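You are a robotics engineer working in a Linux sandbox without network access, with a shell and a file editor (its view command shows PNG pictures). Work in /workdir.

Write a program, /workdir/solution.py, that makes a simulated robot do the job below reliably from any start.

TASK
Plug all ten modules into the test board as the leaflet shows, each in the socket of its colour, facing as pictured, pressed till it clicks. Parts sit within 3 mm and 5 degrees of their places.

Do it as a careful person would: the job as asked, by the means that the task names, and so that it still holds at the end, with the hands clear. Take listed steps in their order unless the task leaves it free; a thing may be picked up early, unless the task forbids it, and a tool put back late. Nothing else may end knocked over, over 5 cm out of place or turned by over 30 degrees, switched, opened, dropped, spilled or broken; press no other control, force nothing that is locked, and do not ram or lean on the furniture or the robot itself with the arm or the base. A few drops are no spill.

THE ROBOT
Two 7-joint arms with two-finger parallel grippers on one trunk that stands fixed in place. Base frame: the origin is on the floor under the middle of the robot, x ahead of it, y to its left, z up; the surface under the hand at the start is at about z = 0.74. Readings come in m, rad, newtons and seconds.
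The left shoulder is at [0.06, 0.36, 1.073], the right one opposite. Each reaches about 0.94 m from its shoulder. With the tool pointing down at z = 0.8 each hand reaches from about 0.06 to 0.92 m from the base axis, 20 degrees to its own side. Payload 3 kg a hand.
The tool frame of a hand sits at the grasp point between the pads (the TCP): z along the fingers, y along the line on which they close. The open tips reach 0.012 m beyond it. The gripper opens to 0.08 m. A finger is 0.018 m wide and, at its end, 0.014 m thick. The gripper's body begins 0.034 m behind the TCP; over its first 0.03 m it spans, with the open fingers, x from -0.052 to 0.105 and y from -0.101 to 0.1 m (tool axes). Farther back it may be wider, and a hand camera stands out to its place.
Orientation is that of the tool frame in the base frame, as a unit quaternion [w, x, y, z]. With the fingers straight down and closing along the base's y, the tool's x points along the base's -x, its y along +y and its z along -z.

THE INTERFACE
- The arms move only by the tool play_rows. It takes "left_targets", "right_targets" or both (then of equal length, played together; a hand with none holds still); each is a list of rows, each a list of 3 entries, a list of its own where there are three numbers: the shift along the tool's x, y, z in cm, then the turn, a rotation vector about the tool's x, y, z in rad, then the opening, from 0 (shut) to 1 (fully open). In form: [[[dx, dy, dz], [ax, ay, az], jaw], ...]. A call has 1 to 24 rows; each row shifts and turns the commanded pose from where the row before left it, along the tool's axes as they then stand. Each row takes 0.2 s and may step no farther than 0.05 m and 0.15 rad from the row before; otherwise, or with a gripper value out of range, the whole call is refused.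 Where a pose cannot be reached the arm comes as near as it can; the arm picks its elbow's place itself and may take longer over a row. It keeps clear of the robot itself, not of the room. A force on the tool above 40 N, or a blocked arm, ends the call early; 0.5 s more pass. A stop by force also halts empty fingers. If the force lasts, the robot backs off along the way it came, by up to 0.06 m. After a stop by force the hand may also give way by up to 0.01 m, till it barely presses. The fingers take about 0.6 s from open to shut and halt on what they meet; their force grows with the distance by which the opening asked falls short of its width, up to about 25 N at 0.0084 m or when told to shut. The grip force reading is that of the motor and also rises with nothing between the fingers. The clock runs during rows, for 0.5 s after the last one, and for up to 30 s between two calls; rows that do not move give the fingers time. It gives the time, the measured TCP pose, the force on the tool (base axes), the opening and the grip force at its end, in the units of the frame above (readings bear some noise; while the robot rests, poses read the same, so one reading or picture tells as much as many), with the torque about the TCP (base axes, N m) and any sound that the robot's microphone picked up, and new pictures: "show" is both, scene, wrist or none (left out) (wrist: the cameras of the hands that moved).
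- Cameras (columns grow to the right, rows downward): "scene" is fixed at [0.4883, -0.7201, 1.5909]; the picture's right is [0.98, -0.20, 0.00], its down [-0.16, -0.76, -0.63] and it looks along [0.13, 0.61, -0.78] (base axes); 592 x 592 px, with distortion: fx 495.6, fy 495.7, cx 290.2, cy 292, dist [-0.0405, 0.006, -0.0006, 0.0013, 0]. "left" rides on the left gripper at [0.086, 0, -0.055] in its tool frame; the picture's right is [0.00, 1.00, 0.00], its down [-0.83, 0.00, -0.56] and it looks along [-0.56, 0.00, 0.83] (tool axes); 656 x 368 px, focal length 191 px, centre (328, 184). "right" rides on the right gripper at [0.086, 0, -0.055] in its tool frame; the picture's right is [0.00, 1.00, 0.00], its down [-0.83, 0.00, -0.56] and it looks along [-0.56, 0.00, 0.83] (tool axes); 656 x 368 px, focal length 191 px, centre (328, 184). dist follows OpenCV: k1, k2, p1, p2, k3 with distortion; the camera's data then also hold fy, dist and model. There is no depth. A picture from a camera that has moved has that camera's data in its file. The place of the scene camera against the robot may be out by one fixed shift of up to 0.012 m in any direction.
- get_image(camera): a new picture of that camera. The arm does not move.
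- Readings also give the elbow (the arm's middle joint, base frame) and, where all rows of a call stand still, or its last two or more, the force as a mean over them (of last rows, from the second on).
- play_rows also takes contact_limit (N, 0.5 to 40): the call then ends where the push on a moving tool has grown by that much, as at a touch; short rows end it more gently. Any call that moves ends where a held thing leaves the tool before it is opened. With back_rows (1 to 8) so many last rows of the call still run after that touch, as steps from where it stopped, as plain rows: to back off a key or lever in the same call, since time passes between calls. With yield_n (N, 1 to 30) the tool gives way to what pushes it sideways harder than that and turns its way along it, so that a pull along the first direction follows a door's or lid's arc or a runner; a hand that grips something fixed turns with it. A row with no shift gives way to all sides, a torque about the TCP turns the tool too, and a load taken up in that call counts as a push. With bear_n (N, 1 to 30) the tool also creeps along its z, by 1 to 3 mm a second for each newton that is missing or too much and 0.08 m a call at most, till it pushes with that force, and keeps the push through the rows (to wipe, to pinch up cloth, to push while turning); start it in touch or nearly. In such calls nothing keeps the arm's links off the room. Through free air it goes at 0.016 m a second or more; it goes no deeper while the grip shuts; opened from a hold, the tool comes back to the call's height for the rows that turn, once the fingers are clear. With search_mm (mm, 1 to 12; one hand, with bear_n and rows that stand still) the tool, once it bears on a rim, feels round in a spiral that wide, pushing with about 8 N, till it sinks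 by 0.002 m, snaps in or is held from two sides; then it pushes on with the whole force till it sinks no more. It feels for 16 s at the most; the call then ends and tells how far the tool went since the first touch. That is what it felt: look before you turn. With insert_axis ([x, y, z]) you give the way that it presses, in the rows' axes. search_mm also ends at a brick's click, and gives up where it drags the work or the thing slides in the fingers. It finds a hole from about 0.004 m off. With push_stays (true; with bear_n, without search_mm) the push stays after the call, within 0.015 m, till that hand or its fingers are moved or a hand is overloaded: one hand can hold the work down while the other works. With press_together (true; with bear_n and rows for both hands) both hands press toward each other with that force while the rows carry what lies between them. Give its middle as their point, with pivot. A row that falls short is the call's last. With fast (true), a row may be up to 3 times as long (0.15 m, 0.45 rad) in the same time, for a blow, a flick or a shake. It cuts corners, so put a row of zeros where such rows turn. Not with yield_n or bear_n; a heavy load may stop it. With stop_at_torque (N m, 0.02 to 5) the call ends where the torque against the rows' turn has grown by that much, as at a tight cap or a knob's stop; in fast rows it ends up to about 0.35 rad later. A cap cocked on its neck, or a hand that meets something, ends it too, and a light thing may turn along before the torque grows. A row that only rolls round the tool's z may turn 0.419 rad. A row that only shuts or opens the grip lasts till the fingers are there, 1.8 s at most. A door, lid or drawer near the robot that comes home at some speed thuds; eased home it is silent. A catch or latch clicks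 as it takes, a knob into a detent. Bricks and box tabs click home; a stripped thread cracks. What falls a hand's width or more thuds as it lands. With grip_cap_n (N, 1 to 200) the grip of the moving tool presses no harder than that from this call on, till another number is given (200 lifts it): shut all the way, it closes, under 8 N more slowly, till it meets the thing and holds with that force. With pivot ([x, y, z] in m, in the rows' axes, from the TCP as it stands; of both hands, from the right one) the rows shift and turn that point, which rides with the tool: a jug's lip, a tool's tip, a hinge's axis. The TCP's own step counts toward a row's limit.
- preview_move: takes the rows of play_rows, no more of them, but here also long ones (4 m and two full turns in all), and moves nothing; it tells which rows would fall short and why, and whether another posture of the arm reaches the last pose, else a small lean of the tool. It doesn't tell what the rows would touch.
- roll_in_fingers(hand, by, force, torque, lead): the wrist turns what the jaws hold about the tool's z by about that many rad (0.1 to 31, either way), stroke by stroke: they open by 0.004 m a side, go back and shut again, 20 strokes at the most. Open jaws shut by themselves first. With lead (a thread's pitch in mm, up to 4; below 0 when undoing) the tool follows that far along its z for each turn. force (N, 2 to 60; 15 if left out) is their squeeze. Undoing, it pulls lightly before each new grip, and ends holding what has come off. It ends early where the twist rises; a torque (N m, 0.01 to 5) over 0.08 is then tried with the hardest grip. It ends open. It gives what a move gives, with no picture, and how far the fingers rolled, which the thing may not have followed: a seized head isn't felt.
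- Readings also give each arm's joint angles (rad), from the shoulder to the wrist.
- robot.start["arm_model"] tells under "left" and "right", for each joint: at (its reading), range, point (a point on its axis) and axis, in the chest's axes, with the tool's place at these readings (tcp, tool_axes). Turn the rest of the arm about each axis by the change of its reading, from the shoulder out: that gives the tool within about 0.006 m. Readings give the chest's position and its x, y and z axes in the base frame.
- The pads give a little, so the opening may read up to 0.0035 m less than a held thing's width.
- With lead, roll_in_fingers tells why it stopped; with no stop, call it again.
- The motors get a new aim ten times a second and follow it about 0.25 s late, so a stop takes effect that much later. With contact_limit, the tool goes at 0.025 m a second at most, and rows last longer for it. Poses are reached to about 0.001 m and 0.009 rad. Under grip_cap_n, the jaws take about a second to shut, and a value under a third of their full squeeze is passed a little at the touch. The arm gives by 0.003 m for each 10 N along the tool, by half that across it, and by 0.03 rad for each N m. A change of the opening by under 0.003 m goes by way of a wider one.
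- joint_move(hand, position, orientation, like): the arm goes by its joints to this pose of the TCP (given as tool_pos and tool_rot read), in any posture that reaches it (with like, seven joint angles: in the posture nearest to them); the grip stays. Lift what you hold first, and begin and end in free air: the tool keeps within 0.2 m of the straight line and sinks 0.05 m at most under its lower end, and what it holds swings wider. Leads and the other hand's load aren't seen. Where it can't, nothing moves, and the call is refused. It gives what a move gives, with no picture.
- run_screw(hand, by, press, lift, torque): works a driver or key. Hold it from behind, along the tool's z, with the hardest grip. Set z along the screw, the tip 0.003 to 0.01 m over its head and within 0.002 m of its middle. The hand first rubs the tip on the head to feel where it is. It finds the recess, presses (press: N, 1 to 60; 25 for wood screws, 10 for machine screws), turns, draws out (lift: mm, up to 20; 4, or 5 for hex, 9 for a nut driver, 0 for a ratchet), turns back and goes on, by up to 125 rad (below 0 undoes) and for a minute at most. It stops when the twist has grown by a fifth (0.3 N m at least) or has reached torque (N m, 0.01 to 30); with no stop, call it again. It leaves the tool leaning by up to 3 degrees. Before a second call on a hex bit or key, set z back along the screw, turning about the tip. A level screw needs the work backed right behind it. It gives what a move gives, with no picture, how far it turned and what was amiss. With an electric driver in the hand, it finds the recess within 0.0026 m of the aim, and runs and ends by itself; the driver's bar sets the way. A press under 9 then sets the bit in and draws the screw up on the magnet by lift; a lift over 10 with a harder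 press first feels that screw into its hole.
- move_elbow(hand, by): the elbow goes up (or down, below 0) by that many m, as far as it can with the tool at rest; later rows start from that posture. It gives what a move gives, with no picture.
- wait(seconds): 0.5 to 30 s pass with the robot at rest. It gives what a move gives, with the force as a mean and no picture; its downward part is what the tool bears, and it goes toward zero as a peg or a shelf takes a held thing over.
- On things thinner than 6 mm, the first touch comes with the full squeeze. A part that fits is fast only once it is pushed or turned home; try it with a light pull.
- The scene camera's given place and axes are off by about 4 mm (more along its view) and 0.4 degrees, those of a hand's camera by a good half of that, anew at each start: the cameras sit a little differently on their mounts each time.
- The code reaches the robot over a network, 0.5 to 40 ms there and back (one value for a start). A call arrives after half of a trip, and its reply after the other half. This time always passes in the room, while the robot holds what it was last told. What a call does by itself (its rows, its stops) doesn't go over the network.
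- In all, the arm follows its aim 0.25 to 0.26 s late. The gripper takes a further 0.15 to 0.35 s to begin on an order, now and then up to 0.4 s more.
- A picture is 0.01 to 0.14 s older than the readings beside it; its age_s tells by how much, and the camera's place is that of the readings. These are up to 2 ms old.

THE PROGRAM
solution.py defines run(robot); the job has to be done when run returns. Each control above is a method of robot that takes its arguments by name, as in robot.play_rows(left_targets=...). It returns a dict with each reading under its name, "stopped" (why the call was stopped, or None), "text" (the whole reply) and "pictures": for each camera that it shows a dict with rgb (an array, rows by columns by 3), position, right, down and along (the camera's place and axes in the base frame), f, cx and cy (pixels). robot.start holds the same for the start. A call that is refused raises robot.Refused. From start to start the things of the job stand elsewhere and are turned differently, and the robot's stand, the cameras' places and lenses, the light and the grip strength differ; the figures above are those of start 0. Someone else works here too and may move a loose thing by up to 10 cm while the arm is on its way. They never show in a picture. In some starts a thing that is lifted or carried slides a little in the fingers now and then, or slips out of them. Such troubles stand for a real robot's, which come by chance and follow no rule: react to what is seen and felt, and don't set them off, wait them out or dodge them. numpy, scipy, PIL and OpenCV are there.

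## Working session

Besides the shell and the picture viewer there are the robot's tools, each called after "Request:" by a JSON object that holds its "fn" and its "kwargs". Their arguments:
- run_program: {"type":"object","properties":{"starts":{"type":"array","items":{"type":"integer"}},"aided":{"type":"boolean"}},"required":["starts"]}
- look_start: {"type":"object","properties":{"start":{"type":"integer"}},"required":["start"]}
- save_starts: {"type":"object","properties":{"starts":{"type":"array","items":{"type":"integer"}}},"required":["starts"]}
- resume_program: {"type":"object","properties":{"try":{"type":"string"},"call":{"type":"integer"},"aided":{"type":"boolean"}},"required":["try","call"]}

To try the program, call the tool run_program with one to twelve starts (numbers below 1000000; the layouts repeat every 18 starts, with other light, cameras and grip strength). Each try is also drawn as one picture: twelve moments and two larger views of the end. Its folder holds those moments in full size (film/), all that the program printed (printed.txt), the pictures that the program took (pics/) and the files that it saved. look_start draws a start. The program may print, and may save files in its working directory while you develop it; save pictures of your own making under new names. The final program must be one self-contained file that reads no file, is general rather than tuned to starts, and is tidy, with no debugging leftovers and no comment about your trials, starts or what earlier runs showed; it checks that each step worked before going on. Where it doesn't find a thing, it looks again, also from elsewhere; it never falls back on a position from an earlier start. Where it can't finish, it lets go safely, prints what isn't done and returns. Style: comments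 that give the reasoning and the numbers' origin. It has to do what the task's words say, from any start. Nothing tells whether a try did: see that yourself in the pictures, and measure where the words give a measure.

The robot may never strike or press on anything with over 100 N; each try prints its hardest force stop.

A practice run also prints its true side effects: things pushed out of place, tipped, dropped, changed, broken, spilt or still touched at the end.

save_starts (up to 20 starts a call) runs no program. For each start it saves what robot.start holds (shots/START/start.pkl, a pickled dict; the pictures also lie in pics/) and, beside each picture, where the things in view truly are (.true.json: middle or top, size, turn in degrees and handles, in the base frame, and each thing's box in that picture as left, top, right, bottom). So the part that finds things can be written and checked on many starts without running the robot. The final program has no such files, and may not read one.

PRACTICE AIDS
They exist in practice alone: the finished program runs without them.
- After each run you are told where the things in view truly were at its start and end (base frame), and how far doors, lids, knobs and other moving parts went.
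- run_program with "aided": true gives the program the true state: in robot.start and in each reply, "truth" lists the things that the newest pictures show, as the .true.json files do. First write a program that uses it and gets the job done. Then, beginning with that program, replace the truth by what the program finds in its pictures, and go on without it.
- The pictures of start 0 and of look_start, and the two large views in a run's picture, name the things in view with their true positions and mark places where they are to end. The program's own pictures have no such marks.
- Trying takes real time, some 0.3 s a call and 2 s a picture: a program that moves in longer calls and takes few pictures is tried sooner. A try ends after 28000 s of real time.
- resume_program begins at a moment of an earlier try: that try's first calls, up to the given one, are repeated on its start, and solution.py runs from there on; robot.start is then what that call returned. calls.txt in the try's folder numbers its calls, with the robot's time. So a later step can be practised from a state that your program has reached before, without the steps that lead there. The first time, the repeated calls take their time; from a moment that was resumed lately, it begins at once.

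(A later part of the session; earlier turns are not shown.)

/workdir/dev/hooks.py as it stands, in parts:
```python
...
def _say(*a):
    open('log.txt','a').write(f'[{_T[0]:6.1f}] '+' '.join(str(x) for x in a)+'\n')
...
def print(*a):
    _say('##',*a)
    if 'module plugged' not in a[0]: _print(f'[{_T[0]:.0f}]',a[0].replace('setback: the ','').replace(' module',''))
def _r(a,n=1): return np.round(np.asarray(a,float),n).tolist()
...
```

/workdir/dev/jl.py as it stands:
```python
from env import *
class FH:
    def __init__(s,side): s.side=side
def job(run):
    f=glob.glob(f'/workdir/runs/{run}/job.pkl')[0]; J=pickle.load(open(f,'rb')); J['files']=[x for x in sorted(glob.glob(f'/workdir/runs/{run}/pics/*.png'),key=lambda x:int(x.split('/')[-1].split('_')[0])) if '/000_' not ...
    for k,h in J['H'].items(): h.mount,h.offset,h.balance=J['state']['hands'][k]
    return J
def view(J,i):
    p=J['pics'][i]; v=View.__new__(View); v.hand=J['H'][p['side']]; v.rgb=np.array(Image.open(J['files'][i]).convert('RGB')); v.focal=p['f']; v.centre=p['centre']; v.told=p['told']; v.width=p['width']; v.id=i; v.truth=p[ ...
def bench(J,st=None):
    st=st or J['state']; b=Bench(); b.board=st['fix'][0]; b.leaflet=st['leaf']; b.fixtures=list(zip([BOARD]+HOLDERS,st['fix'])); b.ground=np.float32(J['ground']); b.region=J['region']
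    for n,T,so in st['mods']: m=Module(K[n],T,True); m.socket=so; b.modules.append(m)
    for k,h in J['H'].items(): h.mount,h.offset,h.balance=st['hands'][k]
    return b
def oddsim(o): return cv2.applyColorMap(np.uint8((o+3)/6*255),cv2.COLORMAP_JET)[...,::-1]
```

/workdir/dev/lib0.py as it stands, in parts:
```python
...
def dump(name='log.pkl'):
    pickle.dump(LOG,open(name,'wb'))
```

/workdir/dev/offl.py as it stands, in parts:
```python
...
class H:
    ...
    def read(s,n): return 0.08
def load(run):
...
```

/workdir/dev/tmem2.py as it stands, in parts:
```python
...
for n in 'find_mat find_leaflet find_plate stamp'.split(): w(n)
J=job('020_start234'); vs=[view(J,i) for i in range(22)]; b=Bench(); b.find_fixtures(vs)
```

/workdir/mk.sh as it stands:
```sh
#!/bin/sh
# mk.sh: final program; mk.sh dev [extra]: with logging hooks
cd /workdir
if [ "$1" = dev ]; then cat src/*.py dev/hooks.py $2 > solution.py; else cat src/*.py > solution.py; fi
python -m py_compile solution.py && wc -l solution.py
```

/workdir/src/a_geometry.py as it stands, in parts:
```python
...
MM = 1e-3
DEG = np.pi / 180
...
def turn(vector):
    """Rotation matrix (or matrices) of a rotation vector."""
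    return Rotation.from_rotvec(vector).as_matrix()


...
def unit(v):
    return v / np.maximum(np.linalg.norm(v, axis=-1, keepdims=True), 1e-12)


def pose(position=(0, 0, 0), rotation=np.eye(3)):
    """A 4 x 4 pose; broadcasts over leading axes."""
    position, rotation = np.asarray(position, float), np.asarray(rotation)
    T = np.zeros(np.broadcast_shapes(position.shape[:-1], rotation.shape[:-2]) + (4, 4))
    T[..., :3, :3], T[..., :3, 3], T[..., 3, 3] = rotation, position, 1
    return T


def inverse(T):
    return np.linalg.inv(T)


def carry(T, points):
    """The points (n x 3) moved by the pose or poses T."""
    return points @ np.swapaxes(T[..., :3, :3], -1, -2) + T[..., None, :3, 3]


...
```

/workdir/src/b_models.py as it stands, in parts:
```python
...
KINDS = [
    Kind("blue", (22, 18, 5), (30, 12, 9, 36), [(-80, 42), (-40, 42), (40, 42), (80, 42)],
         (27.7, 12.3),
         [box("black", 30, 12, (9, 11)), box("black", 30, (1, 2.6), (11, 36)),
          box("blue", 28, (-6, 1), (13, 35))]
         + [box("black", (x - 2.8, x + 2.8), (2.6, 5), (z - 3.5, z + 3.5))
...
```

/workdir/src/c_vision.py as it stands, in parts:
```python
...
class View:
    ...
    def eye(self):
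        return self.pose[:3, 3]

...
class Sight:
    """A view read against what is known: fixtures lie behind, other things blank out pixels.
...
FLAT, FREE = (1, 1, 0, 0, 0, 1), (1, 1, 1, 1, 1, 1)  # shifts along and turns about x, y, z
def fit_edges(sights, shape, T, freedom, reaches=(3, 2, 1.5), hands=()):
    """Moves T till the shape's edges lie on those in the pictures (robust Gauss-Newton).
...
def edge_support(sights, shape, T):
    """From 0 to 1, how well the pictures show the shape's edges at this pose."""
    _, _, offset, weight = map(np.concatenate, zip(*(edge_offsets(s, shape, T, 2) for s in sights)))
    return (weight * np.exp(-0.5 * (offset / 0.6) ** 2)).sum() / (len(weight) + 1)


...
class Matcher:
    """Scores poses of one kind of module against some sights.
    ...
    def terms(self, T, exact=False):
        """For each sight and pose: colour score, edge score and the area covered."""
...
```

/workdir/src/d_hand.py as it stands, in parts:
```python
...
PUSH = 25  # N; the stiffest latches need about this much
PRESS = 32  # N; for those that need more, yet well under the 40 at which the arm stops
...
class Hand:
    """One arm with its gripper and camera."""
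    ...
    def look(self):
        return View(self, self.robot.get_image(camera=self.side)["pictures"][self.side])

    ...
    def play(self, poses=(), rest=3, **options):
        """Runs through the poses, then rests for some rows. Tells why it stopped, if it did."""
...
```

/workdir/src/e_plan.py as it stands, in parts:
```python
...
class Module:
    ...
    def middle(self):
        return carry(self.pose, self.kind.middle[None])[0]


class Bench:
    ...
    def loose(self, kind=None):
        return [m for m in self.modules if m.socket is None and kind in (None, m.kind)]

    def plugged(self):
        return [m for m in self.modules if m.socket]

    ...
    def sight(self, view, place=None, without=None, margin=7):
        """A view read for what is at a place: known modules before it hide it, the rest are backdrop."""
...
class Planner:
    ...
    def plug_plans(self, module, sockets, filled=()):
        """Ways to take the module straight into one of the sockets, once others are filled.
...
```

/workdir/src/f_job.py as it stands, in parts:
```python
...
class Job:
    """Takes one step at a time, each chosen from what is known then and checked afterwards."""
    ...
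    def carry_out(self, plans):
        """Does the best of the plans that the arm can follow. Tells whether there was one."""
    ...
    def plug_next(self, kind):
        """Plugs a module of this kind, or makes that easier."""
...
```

View /workdir/v.png

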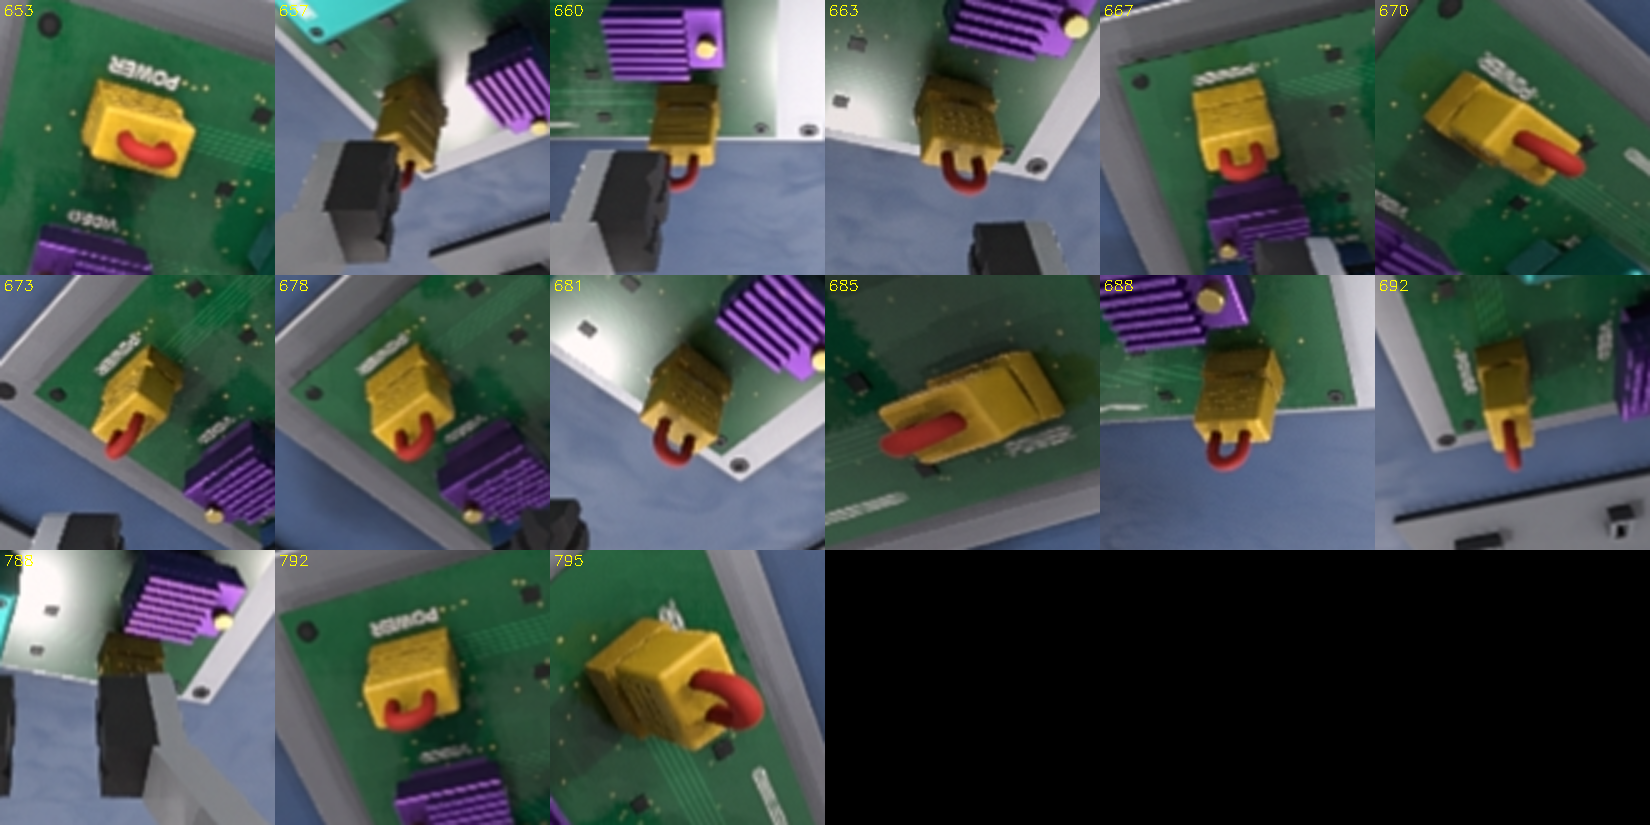

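```bash
cd /workdir && cat > dev/x_tilt.py <<'EOF'
_RNG=np.random.default_rng(int(_tm.time()*1e3)%100000); _K=[0]
def _tl(h,seat):
    h.look(); t=[t for t in _TR if t['name'].split()[0]==h.kindname and max(t['size'])<0.05]
    t=min(t,key=lambda t:np.linalg.norm(np.array(t['centre'])-seat[:3,3]))
    return f"{t.get('tilt')}"
def _bear2(h,force,most=9*MM,until_click=False):
    start=h.pose[:3,3]; slant=Z+0.3*unit((start-h.shoulder)*(1,1,0))
    for _ in range(14):
        felt=h.read('contact_force')
        if abs(felt[2]-force)<2 or abs(h.pose[2,3]-start[2])>most or until_click and h.clicked: break
        want=np.clip((h.aim[:3,3]-h.pose[:3,3])/MM*5,-6,6)
        step=slant*np.clip(0.6*(felt[2]-force),-4,4)+0.3*(felt+want)*(1,1,0)
        h.play([pose(step*MM)@h.pose],rest=2)
def _push(h,search):
    seat=h.seat; h.clicked=False; aim=h.aim; out=[]
    h.play(rest=8, bear_n=10 if h.mode%2 else PUSH, search_mm=search, insert_axis=(-h.pose[2, :3]).tolist())
    off=lambda:_r((h.pose[:3,3]-aim[:3,3])*1e3)
    bear=(lambda *a,**k:_bear2(h,*a,**k)) if h.mode>1 else h.bear
    out+=['D' if h.clicked else '-',off(),_tl(h,seat)]
    if not h.clicked:
        bear(PRESS, until_click=True); out+=['click' if h.clicked else 'NOCLICK',off(),_tl(h,seat)]
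    bear(PUSH,most=2*MM); out+=['press',off()]
    h.bear(0)
    _say('TILT',h.side[0],'ax',int(abs(h.grip[1,1])>.5),'mode',h.mode,*out)
    return h.clicked
Hand.push_in=_push
_pl=Job.plug; _M0=int(_RNG.integers(4))
def _plug(j,h,so):
    h.kindname=h.load.kind.name; h.seat=j.bench.seat(so); h.grip=pose(np.r_[_RNG.normal(size=2)*0.4*MM,0])@h.grip; h.aim=h.seat@h.grip; h.mode=(_M0+_K[0])%4; _K[0]+=1
    _pl(j,h,so); _say('TILTEND',_tl(h,h.seat))
Job.plug=_plug
_g=grips
def grips(kind,axis):
    G,a,o=_g(kind,axis)
    return (G,a*0+50,o) if axis==1 and _K[0] and kind.name=='yellow' else (G,a,o)
Job.confirm=lambda *a:None
_step=Job.step
def _st(j):
    b=j.bench; Y_=KINDS[-1]
    if not b.fixtures or any(h.load for h in j.hands) or j.leads: return _step(j)
    if _K[0]>=13 or _T[0]>1400: return True
    for m in b.plugged():
        m.socket=None; m.sure=True
        if not j.carry_out(j.planner.plug_plans(m,Y_.sockets)): print('no replug'); return True
        return False
    if not b.loose(Y_): return _step(j)
    j.plug_next(Y_); return False
Job.step=_st
EOF
sed -i 's/^_wrap(Job,.pick.,after=lambda o,j,p:_inhand/#&/' dev/hooks.py; ./mk.sh dev dev/x_tilt.py; sed -i 's/^#_wrap(Job,.pick.,after/_wrap(Job,'"'"'pick'"'"',after/' dev/hooks.py; grep -n "_inhand('lifted" dev/hooks.py
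```

```text
1974 solution.py
72:_wrap(Job,'pick',after=lambda o,j,p:_inhand('lifted',p.hand))
```

Request:
{"fn": "run_program", "kwargs": {"starts": [294,296,299,310,311], "aided": true}}

```text
start 294: the program ran to its end; ended at 1084 s after 698 calls; force stops 0; side effects: none; picture: runs/024_start294/film.png
truly, at the start (base frame, m): blue speed module middle [0.704, 0.397, 0.758], turned 177.0 degrees; blue speed module middle [0.513, -0.066, 0.758], turned 82.0 degrees; blue speed module middle [0.807, -0.003, 0.758], turned -114.0 degrees; blue speed module middle [0.547, 0.286, 0.764], turned -121.0 degrees; teal flight module middle [0.662, -0.199, 0.76], turned -103.0 degrees; beige satellite module middle [0.641, -0.058, 0.757], turned 71.0 degrees; white radio module middle [0.459, 0.133, 0.758], turned 39.0 degrees; purple video module middle [0.729, -0.059, 0.758], turned -141.0 degrees; black filter module middle [0.811, -0.052, 0.758], turned 89.0 degrees; yellow power plug middle [0.53, 0.006, 0.758], turned 110.0 degrees; speed module holder middle [0.555, 0.291, 0.748], turned -92.0 degrees; module holder middle [0.615, -0.239, 0.748], turned -86.0 degrees
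truly, at the end (base frame, m): blue speed module middle [0.513, -0.066, 0.758], turned 82.0 degrees; blue speed module middle [0.807, -0.003, 0.758], turned -114.0 degrees; blue speed module middle [0.547, 0.286, 0.764], turned -121.0 degrees; teal flight module middle [0.662, -0.199, 0.76], turned -103.0 degrees; beige satellite module middle [0.641, -0.058, 0.757], turned 71.0 degrees; white radio module middle [0.459, 0.133, 0.758], turned 39.0 degrees; purple video module middle [0.729, -0.059, 0.758], turned -141.0 degrees; black filter module middle [0.811, -0.052, 0.758], turned 89.0 degrees; yellow power plug middle [0.612, -0.008, 0.775], turned -90.0 degrees; speed module holder middle [0.555, 0.291, 0.748], turned -92.0 degrees; module holder middle [0.615, -0.239, 0.748], turned -86.0 degrees
[1078] all tens are plugged
end t=1084 calls 698 pics 117 real 997 cpu 82 rss 409

start 296: the program ran to its end; ended at 1143 s after 723 calls; force stops 0; side effects: none; picture: runs/024_start296/film.png
truly, at the start (base frame, m): blue speed module middle [0.657, 0.344, 0.764], turned 178.0 degrees; blue speed module middle [0.8, 0.381, 0.758], turned -2.0 degrees; blue speed module middle [0.48, 0.261, 0.758], turned -161.0 degrees; blue speed module middle [0.795, 0.101, 0.758], turned 54.0 degrees; teal flight module middle [0.677, -0.215, 0.76], turned -15.0 degrees; beige satellite module middle [0.678, 0.172, 0.756], turned 136.0 degrees; white radio module middle [0.752, -0.281, 0.764], turned 141.0 degrees; purple video module middle [0.513, -0.019, 0.752], turned 162.0 degrees; black filter module middle [0.533, -0.197, 0.764], turned 30.0 degrees; yellow power plug middle [0.738, -0.114, 0.764], turned 54.0 degrees; speed module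 holder middle [0.639, 0.322, 0.748], turned -95.0 degrees; module holder middle [0.645, -0.214, 0.748], turned -79.0 degrees
truly, at the end (base frame, m): blue speed module middle [0.657, 0.344, 0.764], turned 178.0 degrees; blue speed module middle [0.8, 0.381, 0.758], turned -2.0 degrees; blue speed module middle [0.48, 0.261, 0.758], turned -161.0 degrees; blue speed module middle [0.795, 0.101, 0.758], turned 54.0 degrees; teal flight module middle [0.677, -0.215, 0.76], turned -15.0 degrees; beige satellite module middle [0.678, 0.172, 0.756], turned 136.0 degrees; white radio module middle [0.752, -0.281, 0.764], turned 141.0 degrees; purple video module middle [0.513, -0.019, 0.752], turned 162.0 degrees; black filter module middle [0.533, -0.197, 0.764], turned 30.0 degrees; yellow power plug middle [0.613, -0.008, 0.775], turned -90.0 degrees; speed module holder middle [0.639, 0.322, 0.748], turned -95.0 degrees; module holder middle [0.645, -0.214, 0.748], turned -79.0 degrees
[467] yellow did not go in
[1138] all tens are plugged
end t=1143 calls 723 pics 123 real 1070 cpu 86 rss 412

start 299: the program ran to its end; ended at 1040 s after 674 calls; force stops 0; side effects: none; picture: runs/024_start299/film.png
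truly, at the start (base frame, m): blue speed module middle [0.766, 0.186, 0.746], turned 75.0 degrees; blue speed module middle [0.795, 0.3, 0.758], turned 144.0 degrees; blue speed module middle [0.786, 0.369, 0.758], turned -109.0 degrees; blue speed module middle [0.506, 0.357, 0.758], turned 90.0 degrees; teal flight module middle [0.478, 0.028, 0.754], turned 130.0 degrees; beige satellite module middle [0.375, 0.041, 0.751], turned -47.0 degrees; white radio module middle [0.567, 0.153, 0.758], turned -133.0 degrees; purple video module middle [0.553, 0.021, 0.752], turned -72.0 degrees; black filter module middle [0.741, -0.22, 0.764], turned 88.0 degrees; yellow power plug middle [0.478, 0.15, 0.758], turned -77.0 degrees; speed module holder middle [0.64, 0.377, 0.748], turned -90.0 degrees; module holder middle [0.694, -0.19, 0.748], turned -88.0 degrees
truly, at the end (base frame, m): blue speed module middle [0.766, 0.186, 0.746], turned 75.0 degrees; blue speed module middle [0.795, 0.3, 0.758], turned 144.0 degrees; blue speed module middle [0.786, 0.369, 0.758], turned -109.0 degrees; blue speed module middle [0.506, 0.357, 0.758], turned 90.0 degrees; teal flight module middle [0.478, 0.028, 0.754], turned 130.0 degrees; beige satellite module middle [0.375, 0.041, 0.751], turned -47.0 degrees; white radio module middle [0.567, 0.153, 0.758], turned -133.0 degrees; purple video module middle [0.553, 0.021, 0.752], turned -72.0 degrees; black filter module middle [0.741, -0.22, 0.764], turned 88.0 degrees; yellow power plug middle [0.613, 0.042, 0.775], turned -90.0 degrees; speed module holder middle [0.64, 0.377, 0.748], turned -90.0 degrees; module holder middle [0.694, -0.19, 0.748], turned -88.0 degrees; leaflet middle [0.945, 0.218, 0.873], turned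 -89.0 degrees
[1035] all tens are plugged
end t=1040 calls 674 pics 116 real 966 cpu 82 rss 408

start 310: the program ran to its end; ended at 1076 s after 694 calls; force stops 0; side effects: none; picture: runs/024_start310/film.png
truly, at the start (base frame, m): blue speed module middle [0.758, 0.38, 0.764], turned 139.0 degrees; blue speed module middle [0.788, 0.264, 0.764], turned -169.0 degrees; blue speed module middle [0.565, 0.089, 0.758], turned -141.0 degrees; blue speed module middle [0.626, -0.009, 0.758], turned -153.0 degrees; teal flight module middle [0.696, -0.415, 0.757], turned -89.0 degrees; beige satellite module middle [0.612, -0.083, 0.751], turned -38.0 degrees; white radio module middle [0.585, -0.286, 0.758], turned -120.0 degrees; purple video module middle [0.842, -0.145, 0.752], turned 33.0 degrees; black filter module middle [0.562, -0.088, 0.758], turned -152.0 degrees; yellow power plug middle [0.857, -0.296, 0.764], turned 111.0 degrees; module holder middle [0.757, -0.301, 0.748], turned -81.0 degrees; speed module holder middle [0.751, 0.318, 0.748], turned -74.0 degrees
truly, at the end (base frame, m): blue speed module middle [0.758, 0.38, 0.764], turned 139.0 degrees; blue speed module middle [0.788, 0.264, 0.764], turned -169.0 degrees; blue speed module middle [0.565, 0.089, 0.758], turned -141.0 degrees; blue speed module middle [0.626, -0.009, 0.758], turned -153.0 degrees; teal flight module middle [0.696, -0.415, 0.757], turned -89.0 degrees; beige satellite module middle [0.612, -0.083, 0.751], turned -38.0 degrees; white radio module middle [0.585, -0.286, 0.758], turned -120.0 degrees; purple video module middle [0.842, -0.145, 0.752], turned 33.0 degrees; black filter module middle [0.562, -0.088, 0.758], turned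 -152.0 degrees; yellow power plug middle [0.712, -0.058, 0.775], turned -90.0 degrees; speed module holder middle [0.751, 0.318, 0.748], turned -74.0 degrees; module holder middle [0.757, -0.301, 0.748], turned -81.0 degrees
[1070] all tens are plugged
end t=1076 calls 694 pics 118 real 980 cpu 81 rss 409

start 311: the program ran to its end; ended at 1106 s after 686 calls; force stops 0; side effects: none; picture: runs/024_start311/film.png
truly, at the start (base frame, m): blue speed module middle [0.647, 0.459, 0.758], turned 70.0 degrees; blue speed module middle [0.825, 0.38, 0.758], turned 179.0 degrees; blue speed module middle [0.681, 0.412, 0.764], turned -152.0 degrees; blue speed module middle [0.779, 0.227, 0.758], turned -122.0 degrees; teal flight module middle [0.596, -0.083, 0.758], turned -28.0 degrees; beige satellite module middle [0.832, -0.216, 0.751], turned 79.0 degrees; white radio module middle [0.809, -0.074, 0.758], turned -28.0 degrees; purple video module middle [0.509, 0.092, 0.752], turned 55.0 degrees; black filter module middle [0.484, -0.328, 0.758], turned -136.0 degrees; yellow power plug middle [0.469, -0.081, 0.758], turned 68.0 degrees; speed module holder middle [0.64, 0.327, 0.748], turned -90.0 degrees; module holder middle [0.665, -0.21, 0.748], turned -90.0 degrees
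truly, at the end (base frame, m): blue speed module middle [0.647, 0.459, 0.758], turned 70.0 degrees; blue speed module middle [0.825, 0.38, 0.758], turned 179.0 degrees; blue speed module middle [0.681, 0.412, 0.764], turned -152.0 degrees; blue speed module middle [0.779, 0.227, 0.758], turned -122.0 degrees; teal flight module middle [0.596, -0.083, 0.758], turned -28.0 degrees; beige satellite module middle [0.832, -0.216, 0.751], turned 79.0 degrees; white radio module middle [0.809, -0.074, 0.758], turned -28.0 degrees; purple video module middle [0.509, 0.092, 0.752], turned 55.0 degrees; black filter module middle [0.484, -0.328, 0.758], turned -136.0 degrees; yellow power plug middle [0.614, -0.008, 0.775], turned -90.0 degrees; speed module holder middle [0.64, 0.327, 0.748], turned -90.0 degrees; module holder middle [0.665, -0.21, 0.748], turned -90.0 degrees
[1101] all tens are plugged
end t=1106 calls 686 pics 116 real 1027 cpu 82 rss 403
```

```bash
cd /workdir && for r in runs/024_*; do echo == $r; grep -E "TILT" $r/log.txt | sed 's/^\[[ 0-9.]*\] //; s/, /,/g; s/TILT //' | awk '/^TILTEND/{print " END",$2; next}{printf "%s", $0}' | cut -c1-200; done
```

```text
== runs/024_start294
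l ax 0 mode 1 - [-2.0,1.0,5.8] 2 click [-2.1,1.7,0.2] 2 press [-2.0,1.6,0.0] END 2
l ax 0 mode 2 - [-1.0,0.4,3.4] 3 click [-0.8,-0.1,0.0] 3 press [-0.6,-0.1,-0.5] END 1
l ax 0 mode 3 - [-0.0,-0.5,5.8] 1 click [0.1,0.7,0.1] 2 press [0.1,0.6,0.1] END 1
l ax 0 mode 0 D [-0.1,0.8,0.1] 1 press [-0.4,1.0,0.1] END 1
l ax 0 mode 1 - [-1.2,1.2,4.8] 4 click [-1.4,1.3,0.1] 5 press [-1.4,1.3,0.0] END 3
l ax 0 mode 2 - [-0.5,1.7,3.3] 3 click [-0.5,1.1,-0.2] 4 press [-0.5,1.1,-0.4] END 3
l ax 0 mode 3 - [-0.1,1.4,4.6] 2 click [-0.2,0.8,-0.3] 2 press [-0.2,0.8,-0.3] END 1
l ax 0 mode 0 D [-0.2,1.0,0.5] 3 press [-0.5,1.1,0.3] END 2
l ax 0 mode 1 - [1.3,-0.1,5.5] 1 click [0.7,0.6,-0.2] 1 press [0.8,0.7,-0.3] END 1
l ax 0 mode 2 D [-1.4,0.4,0.3] 5 press [-1.5,0.4,0.1] END 4
l ax 0 mode 3 - [-1.2,1.7,5.4] 6 click [-0.8,1.1,0.1] 7 press [-0.8,1.1,0.1] END 6
l ax 0 mode 0 - [-0.6,0.6,3.4] 6 click [-0.8,0.8,0.3] 7 press [-0.8,0.8,-0.1] END 6
l ax 0 mode 1 - [-1.2,0.8,4.2] 8 click [-1.2,1.4,0.1] 9 press [-1.2,1.4,0.1] END 8
== runs/024_start296
r ax 1 mode 2 - [-0.1,1.3,7.8] 1 NOCLICK [-1.1,0.4,7.6] 1 press [-0.9,0.4,7.7]r ax 1 mode 2 - [-7.0,-0.6,7.9] 0 NOCLICK [-4.3,0.1,7.8] 1 press [-3.7,-0.2,7.6]l ax 0 mode 3 - [-0.7,-0.2,4.1] 1 click [-
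l ax 0 mode 0 - [-1.0,0.7,3.3] 2 click [-1.0,1.2,0.5] 3 press [-1.0,1.2,-0.0] END 2
l ax 0 mode 1 - [-0.0,-0.4,5.3] 2 click [-0.2,0.1,-0.4] 3 press [-0.1,0.0,-0.4] END 2
l ax 0 mode 2 - [-0.8,0.5,3.5] 3 click [-0.7,0.5,0.4] 4 press [-0.8,0.5,0.2] END 3
l ax 0 mode 3 - [-0.7,0.2,5.1] 4 click [-0.4,0.5,-0.2] 5 press [-0.3,0.5,-0.2] END 4
l ax 0 mode 0 D [0.6,-0.1,0.1] 3 press [0.4,0.1,0.1] END 2
l ax 0 mode 1 - [-0.5,1.4,4.6] 4 click [-0.8,1.8,0.1] 5 press [-0.7,1.8,0.1] END 4
l ax 0 mode 2 - [-1.0,0.6,3.4] 5 click [-0.6,0.7,0.2] 5 press [-0.6,0.6,0.1] END 5
l ax 0 mode 3 - [-0.2,1.3,4.4] 5 click [-0.2,0.6,-0.1] 6 press [-0.2,0.6,-0.1] END 5
l ax 0 mode 0 - [0.2,1.0,3.1] 5 click [-0.0,1.2,0.1] 6 press [-0.0,1.2,-0.3] END 5
l ax 0 mode 1 - [1.3,-0.4,4.0] 3 click [1.2,-0.1,-0.5] 3 press [1.2,-0.0,-0.5] END 2
l ax 0 mode 2 - [-1.4,0.1,3.7] 3 click [-1.3,0.3,0.1] 3 press [-1.2,0.3,-0.2] END 2
== runs/024_start299
r ax 1 mode 2 - [-1.4,1.1,4.0] 2 click [-1.3,0.4,0.5] 2 press [-1.3,0.4,0.3] END 1
l ax 0 mode 3 - [-1.1,0.8,5.6] 2 click [-1.2,1.0,-0.1] 2 press [-1.1,1.0,-0.2] END 1
l ax 0 mode 0 - [-0.7,1.1,2.9] 3 click [-0.6,1.2,0.1] 4 press [-0.6,1.3,-0.1] END 3
l ax 0 mode 1 - [-1.0,0.2,5.3] 4 click [-1.2,0.3,-0.2] 5 press [-1.2,0.3,-0.4] END 4
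l ax 0 mode 2 - [-1.1,0.5,3.2] 6 click [-1.0,0.0,0.3] 6 press [-1.0,0.0,0.0] END 5
l ax 0 mode 3 - [0.1,1.4,5.1] 6 click [0.2,0.9,-0.5] 6 press [0.2,0.9,-0.6] END 5
l ax 0 mode 0 D [-1.0,0.6,0.2] 7 press [-1.4,0.8,-0.1] END 7
l ax 0 mode 1 - [0.2,1.0,4.8] 8 click [0.4,0.9,-0.2] 8 press [0.4,0.9,-0.4] END 6
l ax 0 mode 2 - [-1.0,0.2,1.8] 8 click [-0.9,0.3,0.5] 8 press [-0.9,0.3,0.0] END 7
l ax 0 mode 3 - [-0.1,1.6,3.7] 7 click [0.3,0.8,0.1] 7 press [0.1,0.9,-0.1] END 6
l ax 0 mode 0 D [0.9,0.5,-0.4] 5 press [0.7,0.6,-0.4] END 4
l ax 0 mode 1 - [0.8,0.0,4.6] 3 click [0.7,0.7,-0.1] 4 press [0.6,0.8,-0.1] END 3
l ax 0 mode 2 D [0.3,0.6,-0.2] 3 press [-0.1,0.7,-0.3] END 2
== runs/024_start310
r ax 0 mode 3 - [-1.4,-0.1,4.7] 1 click [-1.4,-0.4,0.6] 1 press [-1.4,-0.4,0.3] END 1
l ax 0 mode 0 - [-0.9,0.6,3.6] 1 click [-1.1,1.3,-0.6] 2 press [-1.1,1.3,-0.6] END 1
l ax 0 mode 1 - [-0.9,0.8,4.8] 3 click [-1.0,1.4,0.3] 4 press [-1.0,1.4,0.1] END 3
l ax 0 mode 2 D [-0.2,0.5,0.0] 2 press [-0.4,0.6,-0.1] END 2
l ax 0 mode 3 - [-0.9,2.5,5.6] 3 click [-0.9,1.7,0.1] 3 press [-0.9,1.7,0.0] END 3
l ax 0 mode 0 - [-2.0,0.5,3.0] 5 click [-2.0,0.8,0.2] 6 press [-2.0,0.8,0.0] END 5
l ax 0 mode 1 - [0.2,-0.2,4.9] 4 click [0.1,0.7,0.0] 5 press [0.2,0.7,-0.1] END 4
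l ax 0 mode 2 - [-0.6,-0.5,3.6] 5 click [-0.6,0.5,0.1] 6 press [-0.6,0.5,0.1] END 5
l ax 0 mode 3 - [-0.7,0.9,5.2] 6 click [-0.8,1.1,0.0] 7 press [-0.7,1.0,-0.3] END 6
l ax 0 mode 0 - [-0.7,1.2,3.4] 8 click [-0.8,1.2,0.4] 9 press [-0.8,1.2,0.1] END 7
l ax 0 mode 1 - [-1.4,-0.1,4.0] 9 click [-0.9,0.7,0.2] 10 press [-0.9,0.7,0.0] END 8
l ax 0 mode 2 - [-0.9,1.3,3.5] 10 click [-0.7,0.8,0.1] 10 press [-0.7,0.8,-0.1] END 9
l ax 0 mode 3 - [-1.7,1.3,4.7] 10 click [-0.9,0.8,0.0] 10 press [-0.9,0.8,0.0] END 9
== runs/024_start311
r ax 0 mode 0 D [-0.2,-0.9,0.1] 3 press [-0.4,-0.8,-0.3] END 2
l ax 0 mode 1 - [-2.9,-1.5,3.6] 6 click [-2.8,-1.0,-1.0] 7 press [-2.7,-0.9,-1.5] END 5
l ax 0 mode 2 D [-2.1,-0.5,0.0] 9 press [-1.3,-0.0,-1.2] END 7
l ax 0 mode 3 - [-0.6,-0.4,3.0] 7 click [-0.5,0.3,-1.4] 7 press [-0.4,0.3,-1.4] END 6
l ax 0 mode 0 D [-0.1,-0.1,-0.8] 6 press [-0.2,-0.0,-1.1] END 4
l ax 0 mode 1 - [-2.2,-0.8,3.6] 10 click [-2.1,-0.3,0.3] 10 press [-2.1,-0.3,0.0] END 8
l ax 0 mode 2 - [-0.1,-0.4,2.5] 7 click [-0.1,0.3,-0.1] 7 press [0.4,-0.1,-1.0] END 5
l ax 0 mode 3 - [1.1,-1.6,3.5] 2 click [0.0,-0.8,-0.6] 5 press [0.1,-1.0,-0.9] END 4
l ax 0 mode 0 - [-4.5,-0.5,2.7] 13 click [-4.5,-0.3,0.2] 14 press [-4.3,-0.4,-0.2] END 11
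l ax 0 mode 1 - [-1.3,0.4,3.6] 12 click [-1.3,0.4,-0.3] 14 press [-1.3,0.4,-0.3] END 11
l ax 0 mode 2 - [-0.8,0.4,2.9] 11 click [-0.3,-0.3,0.4] 11 press [-0.2,-0.0,-0.3] END 9
l ax 0 mode 3 - [-1.7,0.4,3.4] 11 click [-0.7,0.1,-0.5] 10 press [-0.4,0.1,-1.5] END 7
l ax 0 mode 0 - [2.5,-1.0,2.4] 2 click [2.2,-0.2,-1.3] 2 press [2.4,-0.2,-1.4] END 1
```

```bash
cd /workdir && cat >> dev/tilts.py <<'EOF'
print()
for kind in 'blue black teal beige purple white yellow'.split():
    for ax in '01':
        R=[r for r in rows if r['kind']==kind and r['axis']==ax]
        print(kind,ax,len(R),sorted(collections.Counter(r['tilt'] for r in R).items()),[(r['pitch'],r['grip'][2]) for r in R if r['tilt']>1])
EOF
python dev/tilts.py 018 019 020 021 | tail -15; grep -h "sits" runs/02[01]*/log.txt | awk '{for(i=1;i<=NF;i++) if($i=="TRUE") print $(i-1), ($3=="sits"?$5:$4)}' | sort -k2,2 -k1,1n | awk '{a[$2]=a[$2]" "$1} END{for(k in a) print k, substr(a[k],1,70)}'
```

```text
blue 0 15 [(0, 4), (1, 9), (2, 2)] [(5, 28.0), (5, 28.0)]
blue 1 89 [(0, 69), (1, 18), (2, 1), (4, 1)] [(20, 40.0), (0, 30.0)]
black 0 0 [] []
black 1 24 [(0, 22), (1, 2)] []
teal 0 14 [(0, 5), (1, 8), (2, 1)] [(0, 26.0)]
teal 1 8 [(0, 8)] []
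beige 0 16 [(0, 11), (1, 5)] []
beige 1 1 [(0, 1)] []
purple 0 13 [(0, 9), (1, 3), (2, 1)] [(0, 24.0)]
purple 1 4 [(0, 3), (1, 1)] []
white 0 15 [(0, 10), (1, 5)] []
white 1 2 [(0, 1), (1, 1)] []
yellow 0 4 [(1, 1), (2, 1), (3, 1), (4, 1)] [(5, 26.0), (10, 26.0), (5, 26.0)]
yellow 1 13 [(0, 2), (1, 7), (2, 3), (3, 1)] [(0, 26.0), (5, 26.0), (0, 26.0), (0, 26.0)]
purple  0.49 0.55 0.59 0.6 0.63 0.66 0.7 0.71 0.72 0.72
yellow  0.38 0.42 0.44 0.49 0.5 0.54 0.54 0.59 0.59 0.6 0.61 0.63
white  0.47 0.49 0.54 0.54 0.55 0.61 0.62 0.62 0.65 0.65
beige  0.36 0.39 0.46 0.48 0.51 0.52 0.54 0.59 0.6 0.62
black  0.38 0.4 0.43 0.44 0.5 0.5 0.52 0.54 0.54 0.56
teal  0.43 0.51 0.51 0.54 0.57 0.61 0.63 0.63 0.65 0.67
blue  0.33 0.34 0.35 0.37 0.38 0.38 0.39 0.39 0.4 0.4 0.4 0.4 0.41 0.44 0.4
```

```bash
cd /workdir/dev && cat > tsit.py <<'EOF'
from jl import *
import collections
def raw(S,kind,seat):
    seen=fit_edges(S,kind.shape,seat,FREE,(4,3,2,1.5)); off=inverse(seat)@seen
    return max(np.arccos(min(off[2,2],1))/(5*DEG),np.linalg.norm(carry(off,kind.middle[None])-kind.middle)/(3*MM)),edge_support(S,kind.shape,seen)
R=collections.defaultdict(list)
for run in ['020_start234','020_start246','020_start249','021_start254','021_start258','021_start260','021_start266','021_start269']:
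    J=job(run); E=[view(J,i) for i in range(14,22)]; cache={}
    for e in J['log']:
        if e['tag']!='sits': continue
        b=bench(J,e['state']); m=min(b.plugged(),key=lambda m:np.linalg.norm(m.pose-e['T']))
        V=[cache.setdefault(i,view(J,i)) for i in e['pics']]; V=sorted(V,key=lambda v:np.linalg.norm(v.eye-m.middle))[:3]
        S=[b.sight(v,m.middle,m,3) for v in V]
        for name,D in dict(ok=np.eye(4),x7=pose(rotation=turn(X*7*DEG)),x12=pose(rotation=turn(-X*12*DEG)),x18=pose(rotation=turn(X*18*DEG)),y7=pose(rotation=turn(Y*7*DEG)),y12=pose(rotation=turn(Y*12*DEG)),z4=pose(-Z*4*MM),z8=pose(-Z*8*MM)).items():
            R[name].append((m.kind.name,*raw(S,m.kind,m.pose@D)))
        R['empty'].append((m.kind.name,*raw([Sight(v) for v in E[:4]],m.kind,m.pose)))
for n,r in R.items():
    a=np.array([x[1:] for x in r]); print(n,len(a),'misfit q',np.quantile(a[:,0],[0,.1,.5,.9,1]).round(2),'support q',np.quantile(a[:,1],[0,.1,.5,.9,1]).round(2),'pass .55/.8 at',{t:(int(((a[:,0]<.55)&(a[:,1]>t)).sum()),int(((a[:,0]<.8)&(a[:,1]>t)).sum())) for t in(0,.25,.3,.35)})
    if n!='ok': print('    ',[(k,round(m,2),round(s,2)) for k,m,s in r if m<.8 and s>.25][:12])
EOF
python tsit.py | sed 's/np.float64//g'
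```

```text
ok 85 misfit q [0.11 0.16 0.3  0.54 0.76] support q [0.3  0.37 0.52 0.67 0.77] pass .55/.8 at {0: (77, 85), 0.25: (77, 85), 0.3: (77, 85), 0.35: (73, 80)}
x7 85 misfit q [0.15 0.32 0.66 1.56 2.33] support q [0.15 0.24 0.31 0.5  0.63] pass .55/.8 at {0: (26, 52), 0.25: (18, 42), 0.3: (10, 27), 0.35: (4, 12)}
     [('blue', (0.59), (0.36)), ('blue', (0.17), (0.31)), ('blue', (0.57), (0.34)), ('blue', (0.31), (0.29)), ('beige', (0.58), (0.48)), ('white', (0.55), (0.42)), ('yellow', (0.56), (0.32)), ('blue', (0.43), (0.26)), ('purple', (0.31), (0.4)), ('white', (0.71), (0.36)), ('blue', (0.22), (0.32)), ('blue', (0.63), (0.37))]
x12 85 misfit q [0.23 0.3  0.73 1.43 2.46] support q [0.13 0.18 0.28 0.42 0.49] pass .55/.8 at {0: (27, 55), 0.25: (11, 31), 0.3: (10, 27), 0.35: (8, 20)}
     [('blue', (0.67), (0.46)), ('blue', (0.29), (0.35)), ('blue', (0.26), (0.39)), ('blue', (0.63), (0.43)), ('purple', (0.33), (0.44)), ('white', (0.53), (0.29)), ('blue', (0.65), (0.34)), ('blue', (0.71), (0.43)), ('purple', (0.78), (0.38)), ('blue', (0.43), (0.42)), ('blue', (0.28), (0.37)), ('beige', (0.66), (0.47))]
x18 85 misfit q [0.18 0.32 0.63 1.19 2.56] support q [0.13 0.18 0.25 0.37 0.48] pass .55/.8 at {0: (35, 56), 0.25: (14, 25), 0.3: (6, 13), 0.35: (4, 7)}
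     [('blue', (0.56), (0.28)), ('blue', (0.4), (0.31)), ('blue', (0.19), (0.28)), ('blue', (0.34), (0.29)), ('black', (0.44), (0.26)), ('beige', (0.32), (0.38)), ('blue', (0.43), (0.28)), ('blue', (0.51), (0.31)), ('blue', (0.55), (0.32)), ('blue', (0.18), (0.27)), ('black', (0.33), (0.27)), ('purple', (0.64), (0.48))]
y7 85 misfit q [0.23 0.34 0.69 1.38 2.64] support q [0.21 0.26 0.37 0.63 0.75] pass .55/.8 at {0: (30, 52), 0.25: (24, 45), 0.3: (18, 33), 0.35: (12, 23)}
     [('blue', (0.33), (0.32)), ('blue', (0.57), (0.41)), ('blue', (0.75), (0.43)), ('blue', (0.39), (0.38)), ('blue', (0.36), (0.26)), ('blue', (0.58), (0.27)), ('blue', (0.32), (0.26)), ('blue', (0.57), (0.35)), ('black', (0.78), (0.28)), ('teal', (0.68), (0.26)), ('purple', (0.52), (0.43)), ('blue', (0.32), (0.37))]
y12 85 misfit q [0.15 0.29 0.6  1.65 3.01] support q [0.16 0.2  0.3  0.4  0.5 ] pass .55/.8 at {0: (41, 58), 0.25: (32, 46), 0.3: (22, 31), 0.35: (13, 18)}
     [('blue', (0.36), (0.32)), ('blue', (0.15), (0.37)), ('blue', (0.15), (0.34)), ('blue', (0.29), (0.31)), ('teal', (0.75), (0.29)), ('purple', (0.34), (0.46)), ('white', (0.39), (0.4)), ('yellow', (0.79), (0.31)), ('blue', (0.52), (0.26)), ('purple', (0.52), (0.37)), ('white', (0.54), (0.32)), ('blue', (0.27), (0.33))]
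z4 85 misfit q [0.17 0.53 0.92 1.45 1.96] support q [0.22 0.31 0.43 0.61 0.75] pass .55/.8 at {0: (10, 38), 0.25: (9, 36), 0.3: (9, 34), 0.35: (7, 27)}
     [('blue', (0.39), (0.5)), ('blue', (0.61), (0.47)), ('blue', (0.62), (0.46)), ('blue', (0.66), (0.49)), ('blue', (0.56), (0.33)), ('blue', (0.58), (0.31)), ('blue', (0.37), (0.36)), ('blue', (0.66), (0.28)), ('blue', (0.73), (0.52)), ('blue', (0.69), (0.56)), ('blue', (0.64), (0.54)), ('blue', (0.53), (0.47))]
z8 85 misfit q [0.2  0.35 0.69 1.29 2.7 ] support q [0.17 0.22 0.33 0.41 0.55] pass .55/.8 at {0: (29, 52), 0.25: (24, 43), 0.3: (20, 34), 0.35: (14, 19)}
     [('blue', (0.5), (0.44)), ('blue', (0.24), (0.38)), ('blue', (0.32), (0.36)), ('blue', (0.2), (0.4)), ('black', (0.74), (0.3)), ('blue', (0.77), (0.3)), ('blue', (0.73), (0.29)), ('blue', (0.35), (0.3)), ('purple', (0.78), (0.33)), ('blue', (0.53), (0.41)), ('blue', (0.39), (0.43)), ('blue', (0.38), (0.39))]
empty 85 misfit q [0.17 0.31 0.66 1.41 3.16] support q [0.11 0.16 0.21 0.25 0.28] pass .55/.8 at {0: (38, 55), 0.25: (8, 10), 0.3: (0, 0), 0.35: (0, 0)}
     [('blue', (0.31), (0.25)), ('blue', (0.61), (0.26)), ('yellow', (0.51), (0.25)), ('blue', (0.19), (0.28)), ('blue', (0.53), (0.26)), ('blue', (0.31), (0.28)), ('blue', (0.31), (0.28)), ('yellow', (0.47), (0.27)), ('yellow', (0.47), (0.27)), ('yellow', (0.74), (0.25))]
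```

```bash
cd /workdir/dev && python - <<'EOF'
s=open('tsit.py').read()
s=s.replace("""    seen=fit_edges(S,kind.shape,seat,FREE,(4,3,2,1.5)); off=inverse(seat)@seen
""","""    starts=[pose(rotation=turn(ax*a*DEG)) for ax in(X,Y) for a in(-13,-6,6,13)]+[pose(Z*h*MM) for h in(0,4,8)]
    fits=[fit_edges(S,kind.shape,seat@D,FREE,(4,3,2,1.5)) for D in starts]
    seen=max(fits,key=lambda T:edge_support(S,kind.shape,T)); off=inverse(seat)@seen
""").replace("(0,.25,.3,.35)","(0,.3)").replace("'020_start234','020_start246','020_start249','021_start254','021_start258','021_start260','021_start266','021_start269'","*sys.argv[1:]").replace("import collections","import collections,sys").replace("    if n!='ok': print","    if n=='ok': print('   ',[(k,round(m,2),round(s,2)) for k,m,s in r if m>.55 or s<.36])\n    else: print")
open('tsit2.py','w').write(s)
EOF
(time python tsit2.py 020_start234 020_start246 020_start249 021_start254 | sed 's/np.float64//g' > /tmp/a.txt) 2>/tmp/t.txt & python tsit2.py 021_start258 021_start260 021_start266 021_start269 | sed 's/np.float64//g'; wait; cat /tmp/a.txt /tmp/t.txt
```

```text
ok 42 misfit q [0.11 0.15 0.38 1.   2.53] support q [0.35 0.38 0.54 0.66 0.72] pass .55/.8 at {0: (32, 35), 0.3: (32, 35)}
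    [('blue', (0.63), (0.55)), ('blue', (1.01), (0.36)), ('blue', (0.54), (0.35)), ('blue', (2.53), (0.41)), ('yellow', (0.71), (0.49)), ('blue', (1.8), (0.35)), ('blue', (0.88), (0.38)), ('yellow', (0.97), (0.53)), ('yellow', (0.75), (0.61)), ('blue', (1.39), (0.35)), ('blue', (1.32), (0.39))]
x7 42 misfit q [0.6  0.89 1.45 2.39 3.2 ] support q [0.34 0.36 0.52 0.63 0.72] pass .55/.8 at {0: (0, 1), 0.3: (0, 1)}
     [('yellow', (0.6), (0.53))]
x12 42 misfit q [0.74 1.28 2.39 2.94 3.07] support q [0.34 0.36 0.51 0.63 0.72] pass .55/.8 at {0: (0, 1), 0.3: (0, 1)}
     [('blue', (0.74), (0.41))]
x18 42 misfit q [0.3  1.95 2.72 3.6  4.06] support q [0.23 0.29 0.39 0.61 0.67] pass .55/.8 at {0: (1, 1), 0.3: (0, 0)}
     []
y7 42 misfit q [1.07 1.2  1.42 1.72 2.58] support q [0.32 0.38 0.52 0.66 0.72] pass .55/.8 at {0: (0, 0), 0.3: (0, 0)}
     []
y12 42 misfit q [0.36 2.19 2.39 2.61 2.84] support q [0.32 0.37 0.53 0.66 0.72] pass .55/.8 at {0: (1, 1), 0.3: (1, 1)}
     [('blue', (0.36), (0.37))]
z4 42 misfit q [0.58 1.2  1.46 1.63 3.22] support q [0.35 0.4  0.53 0.66 0.72] pass .55/.8 at {0: (0, 2), 0.3: (0, 2)}
     [('blue', (0.7), (0.39)), ('blue', (0.58), (0.4))]
z8 42 misfit q [1.19 2.3  2.78 2.88 3.21] support q [0.32 0.39 0.53 0.66 0.72] pass .55/.8 at {0: (0, 0), 0.3: (0, 0)}
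     []
empty 42 misfit q [0.39 0.79 1.88 3.39 4.54] support q [0.13 0.16 0.22 0.28 0.33] pass .55/.8 at {0: (2, 5), 0.3: (0, 2)}
     [('yellow', (0.78), (0.33)), ('yellow', (0.78), (0.33))]
ok 43 misfit q [0.12 0.17 0.28 0.57 3.1 ] support q [0.34 0.39 0.52 0.72 0.77] pass .55/.8 at {0: (37, 41), 0.3: (37, 41)}
    [('blue', (0.57), (0.51)), ('blue', (0.67), (0.48)), ('blue', (0.87), (0.53)), ('blue', (0.3), (0.35)), ('blue', (3.1), (0.43)), ('blue', (0.27), (0.34)), ('yellow', (0.68), (0.45)), ('yellow', (0.56), (0.52))]
x7 43 misfit q [0.95 1.05 1.42 2.41 2.92] support q [0.29 0.32 0.5  0.7  0.77] pass .55/.8 at {0: (0, 0), 0.3: (0, 0)}
     []
x12 43 misfit q [0.65 1.34 2.39 2.87 3.14] support q [0.29 0.33 0.5  0.7  0.77] pass .55/.8 at {0: (0, 2), 0.3: (0, 2)}
     [('blue', (0.65), (0.34)), ('blue', (0.71), (0.43))]
x18 43 misfit q [1.25 2.07 2.94 3.61 4.05] support q [0.24 0.27 0.39 0.63 0.76] pass .55/.8 at {0: (0, 0), 0.3: (0, 0)}
     []
y7 43 misfit q [1.17 1.24 1.38 1.55 1.89] support q [0.34 0.39 0.5  0.72 0.77] pass .55/.8 at {0: (0, 0), 0.3: (0, 0)}
     []
y12 43 misfit q [2.18 2.25 2.41 2.56 2.88] support q [0.33 0.39 0.5  0.72 0.77] pass .55/.8 at {0: (0, 0), 0.3: (0, 0)}
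     []
z4 43 misfit q [0.64 1.22 1.4  1.57 1.97] support q [0.34 0.39 0.52 0.72 0.77] pass .55/.8 at {0: (0, 2), 0.3: (0, 2)}
     [('blue', (0.66), (0.49)), ('blue', (0.64), (0.54))]
z8 43 misfit q [1.95 2.53 2.72 2.87 2.93] support q [0.34 0.39 0.52 0.72 0.77] pass .55/.8 at {0: (0, 0), 0.3: (0, 0)}
     []
empty 43 misfit q [0.45 0.79 2.66 4.15 4.23] support q [0.12 0.17 0.23 0.3  0.33] pass .55/.8 at {0: (1, 5), 0.3: (0, 0)}
     [('blue', (0.7), (0.27)), ('blue', (0.67), (0.25))]

real	1m37.259s
user	1m36.694s
sys	0m0.131s
```

```bash
cd /workdir/dev && cat > tsit3.py <<'EOF'
from jl import *
import collections,sys
def raw(S,kind,seat,M):
    starts=[pose(Z*h*MM) for h in(0,4,8)]+[pose(rotation=turn(ax*a*DEG)) for ax in(X,Y) for a in(-13,-6,6,13)]
    fits=np.array([fit_edges(S,kind.shape,seat@D,FREE,(4,3,2,1.5)) for D in starts]); off=inverse(seat)@fits
    mis=np.maximum(np.arccos(np.minimum(off[:,2,2],1))/(5*DEG),np.linalg.norm(carry(off,kind.middle[None])[:,0]-kind.middle,axis=1)/(3*MM))
    t=M.terms(fits,True).mean(0)
    return np.c_[mis,[edge_support(S,kind.shape,T) for T in fits],t.T]
R=collections.defaultdict(list)
for run in sys.argv[2:]:
    J=job(run); cache={}
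    for e in J['log']:
        if e['tag']!='sits': continue
        b=bench(J,e['state']); m=min(b.plugged(),key=lambda m:np.linalg.norm(m.pose-e['T']))
        V=[cache.setdefault(i,view(J,i)) for i in e['pics']]; V=sorted(V,key=lambda v:np.linalg.norm(v.eye-m.middle))[:3]
        S=[b.sight(v,m.middle,m,3) for v in V]; M=Matcher(m.kind,S)
        for name,D in dict(ok=np.eye(4),x7=pose(rotation=turn(X*7*DEG)),x12=pose(rotation=turn(-X*12*DEG)),y7=pose(rotation=turn(Y*7*DEG)),z4=pose(-Z*4*MM)).items():
            R[name].append((m.kind.name,raw(S,m.kind,m.pose@D,M)))
pickle.dump(dict(R),open(sys.argv[1],'wb'))
EOF
python tsit3.py /tmp/s1.pkl 020_start234 020_start246 020_start249 021_start254 020_start247 & python tsit3.py /tmp/s2.pkl 021_start258 021_start260 021_start266 021_start269 020_start237; wait
cat > tsit4.py <<'EOF'
import pickle,numpy as np
A,B=(pickle.load(open(f'/tmp/s{i}.pkl','rb')) for i in(1,2)); R={k:A[k]+B[k] for k in A}
for name,f in dict(sup=lambda r:r[:,1],score=lambda r:r[:,2]+r[:,3],edge=lambda r:r[:,3],merit=lambda r:(r[:,2]+r[:,3])*r[:,1]).items():
    for mg in(1,1.05,1.1,1.2,1.3):
        out=[]
        for n,rows in R.items():
            m=[]
            for k,r in rows:
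                s=f(r).copy(); s[r[:,0]<0.8]*=mg; m.append(r[s.argmax(),0])
            m=np.array(m); out.append(f"{n} {(m>.55).sum()}/{(m>.8).sum()}" if n=='ok' else f"{n} {(m<.55).sum()}/{(m<.8).sum()}")
        print(name,mg,len(m),*out,sep='  ')
EOF
python tsit4.py
```

```text
sup  1  106  ok 20/12  x7 0/1  x12 0/3  y7 0/0  z4 0/4
sup  1.05  106  ok 17/7  x7 0/1  x12 0/3  y7 1/2  z4 1/6
sup  1.1  106  ok 14/3  x7 0/1  x12 0/5  y7 4/8  z4 2/11
sup  1.2  106  ok 13/2  x7 0/2  x12 3/11  y7 8/17  z4 6/25
sup  1.3  106  ok 11/0  x7 3/8  x12 6/17  y7 13/25  z4 8/32
score  1  106  ok 19/11  x7 0/0  x12 0/0  y7 0/1  z4 0/3
score  1.05  106  ok 17/8  x7 0/1  x12 0/0  y7 0/2  z4 0/3
score  1.1  106  ok 17/8  x7 0/2  x12 0/0  y7 0/3  z4 0/5
score  1.2  106  ok 16/6  x7 0/3  x12 0/1  y7 4/12  z4 1/13
score  1.3  106  ok 13/2  x7 4/9  x12 0/4  y7 6/20  z4 2/23
edge  1  106  ok 20/10  x7 0/1  x12 0/0  y7 0/1  z4 0/6
edge  1.05  106  ok 15/3  x7 0/1  x12 0/1  y7 0/2  z4 0/8
edge  1.1  106  ok 14/2  x7 0/1  x12 0/3  y7 1/3  z4 1/14
edge  1.2  106  ok 13/1  x7 2/5  x12 1/8  y7 2/12  z4 2/23
edge  1.3  106  ok 12/0  x7 5/9  x12 3/13  y7 11/24  z4 5/37
merit  1  106  ok 20/11  x7 0/1  x12 0/0  y7 0/1  z4 0/3
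merit  1.05  106  ok 19/10  x7 0/1  x12 0/0  y7 0/1  z4 0/3
merit  1.1  106  ok 17/7  x7 0/1  x12 0/0  y7 0/2  z4 0/4
merit  1.2  106  ok 17/6  x7 0/1  x12 0/0  y7 0/3  z4 1/7
merit  1.3  106  ok 17/5  x7 0/2  x12 0/0  y7 1/5  z4 1/12
```

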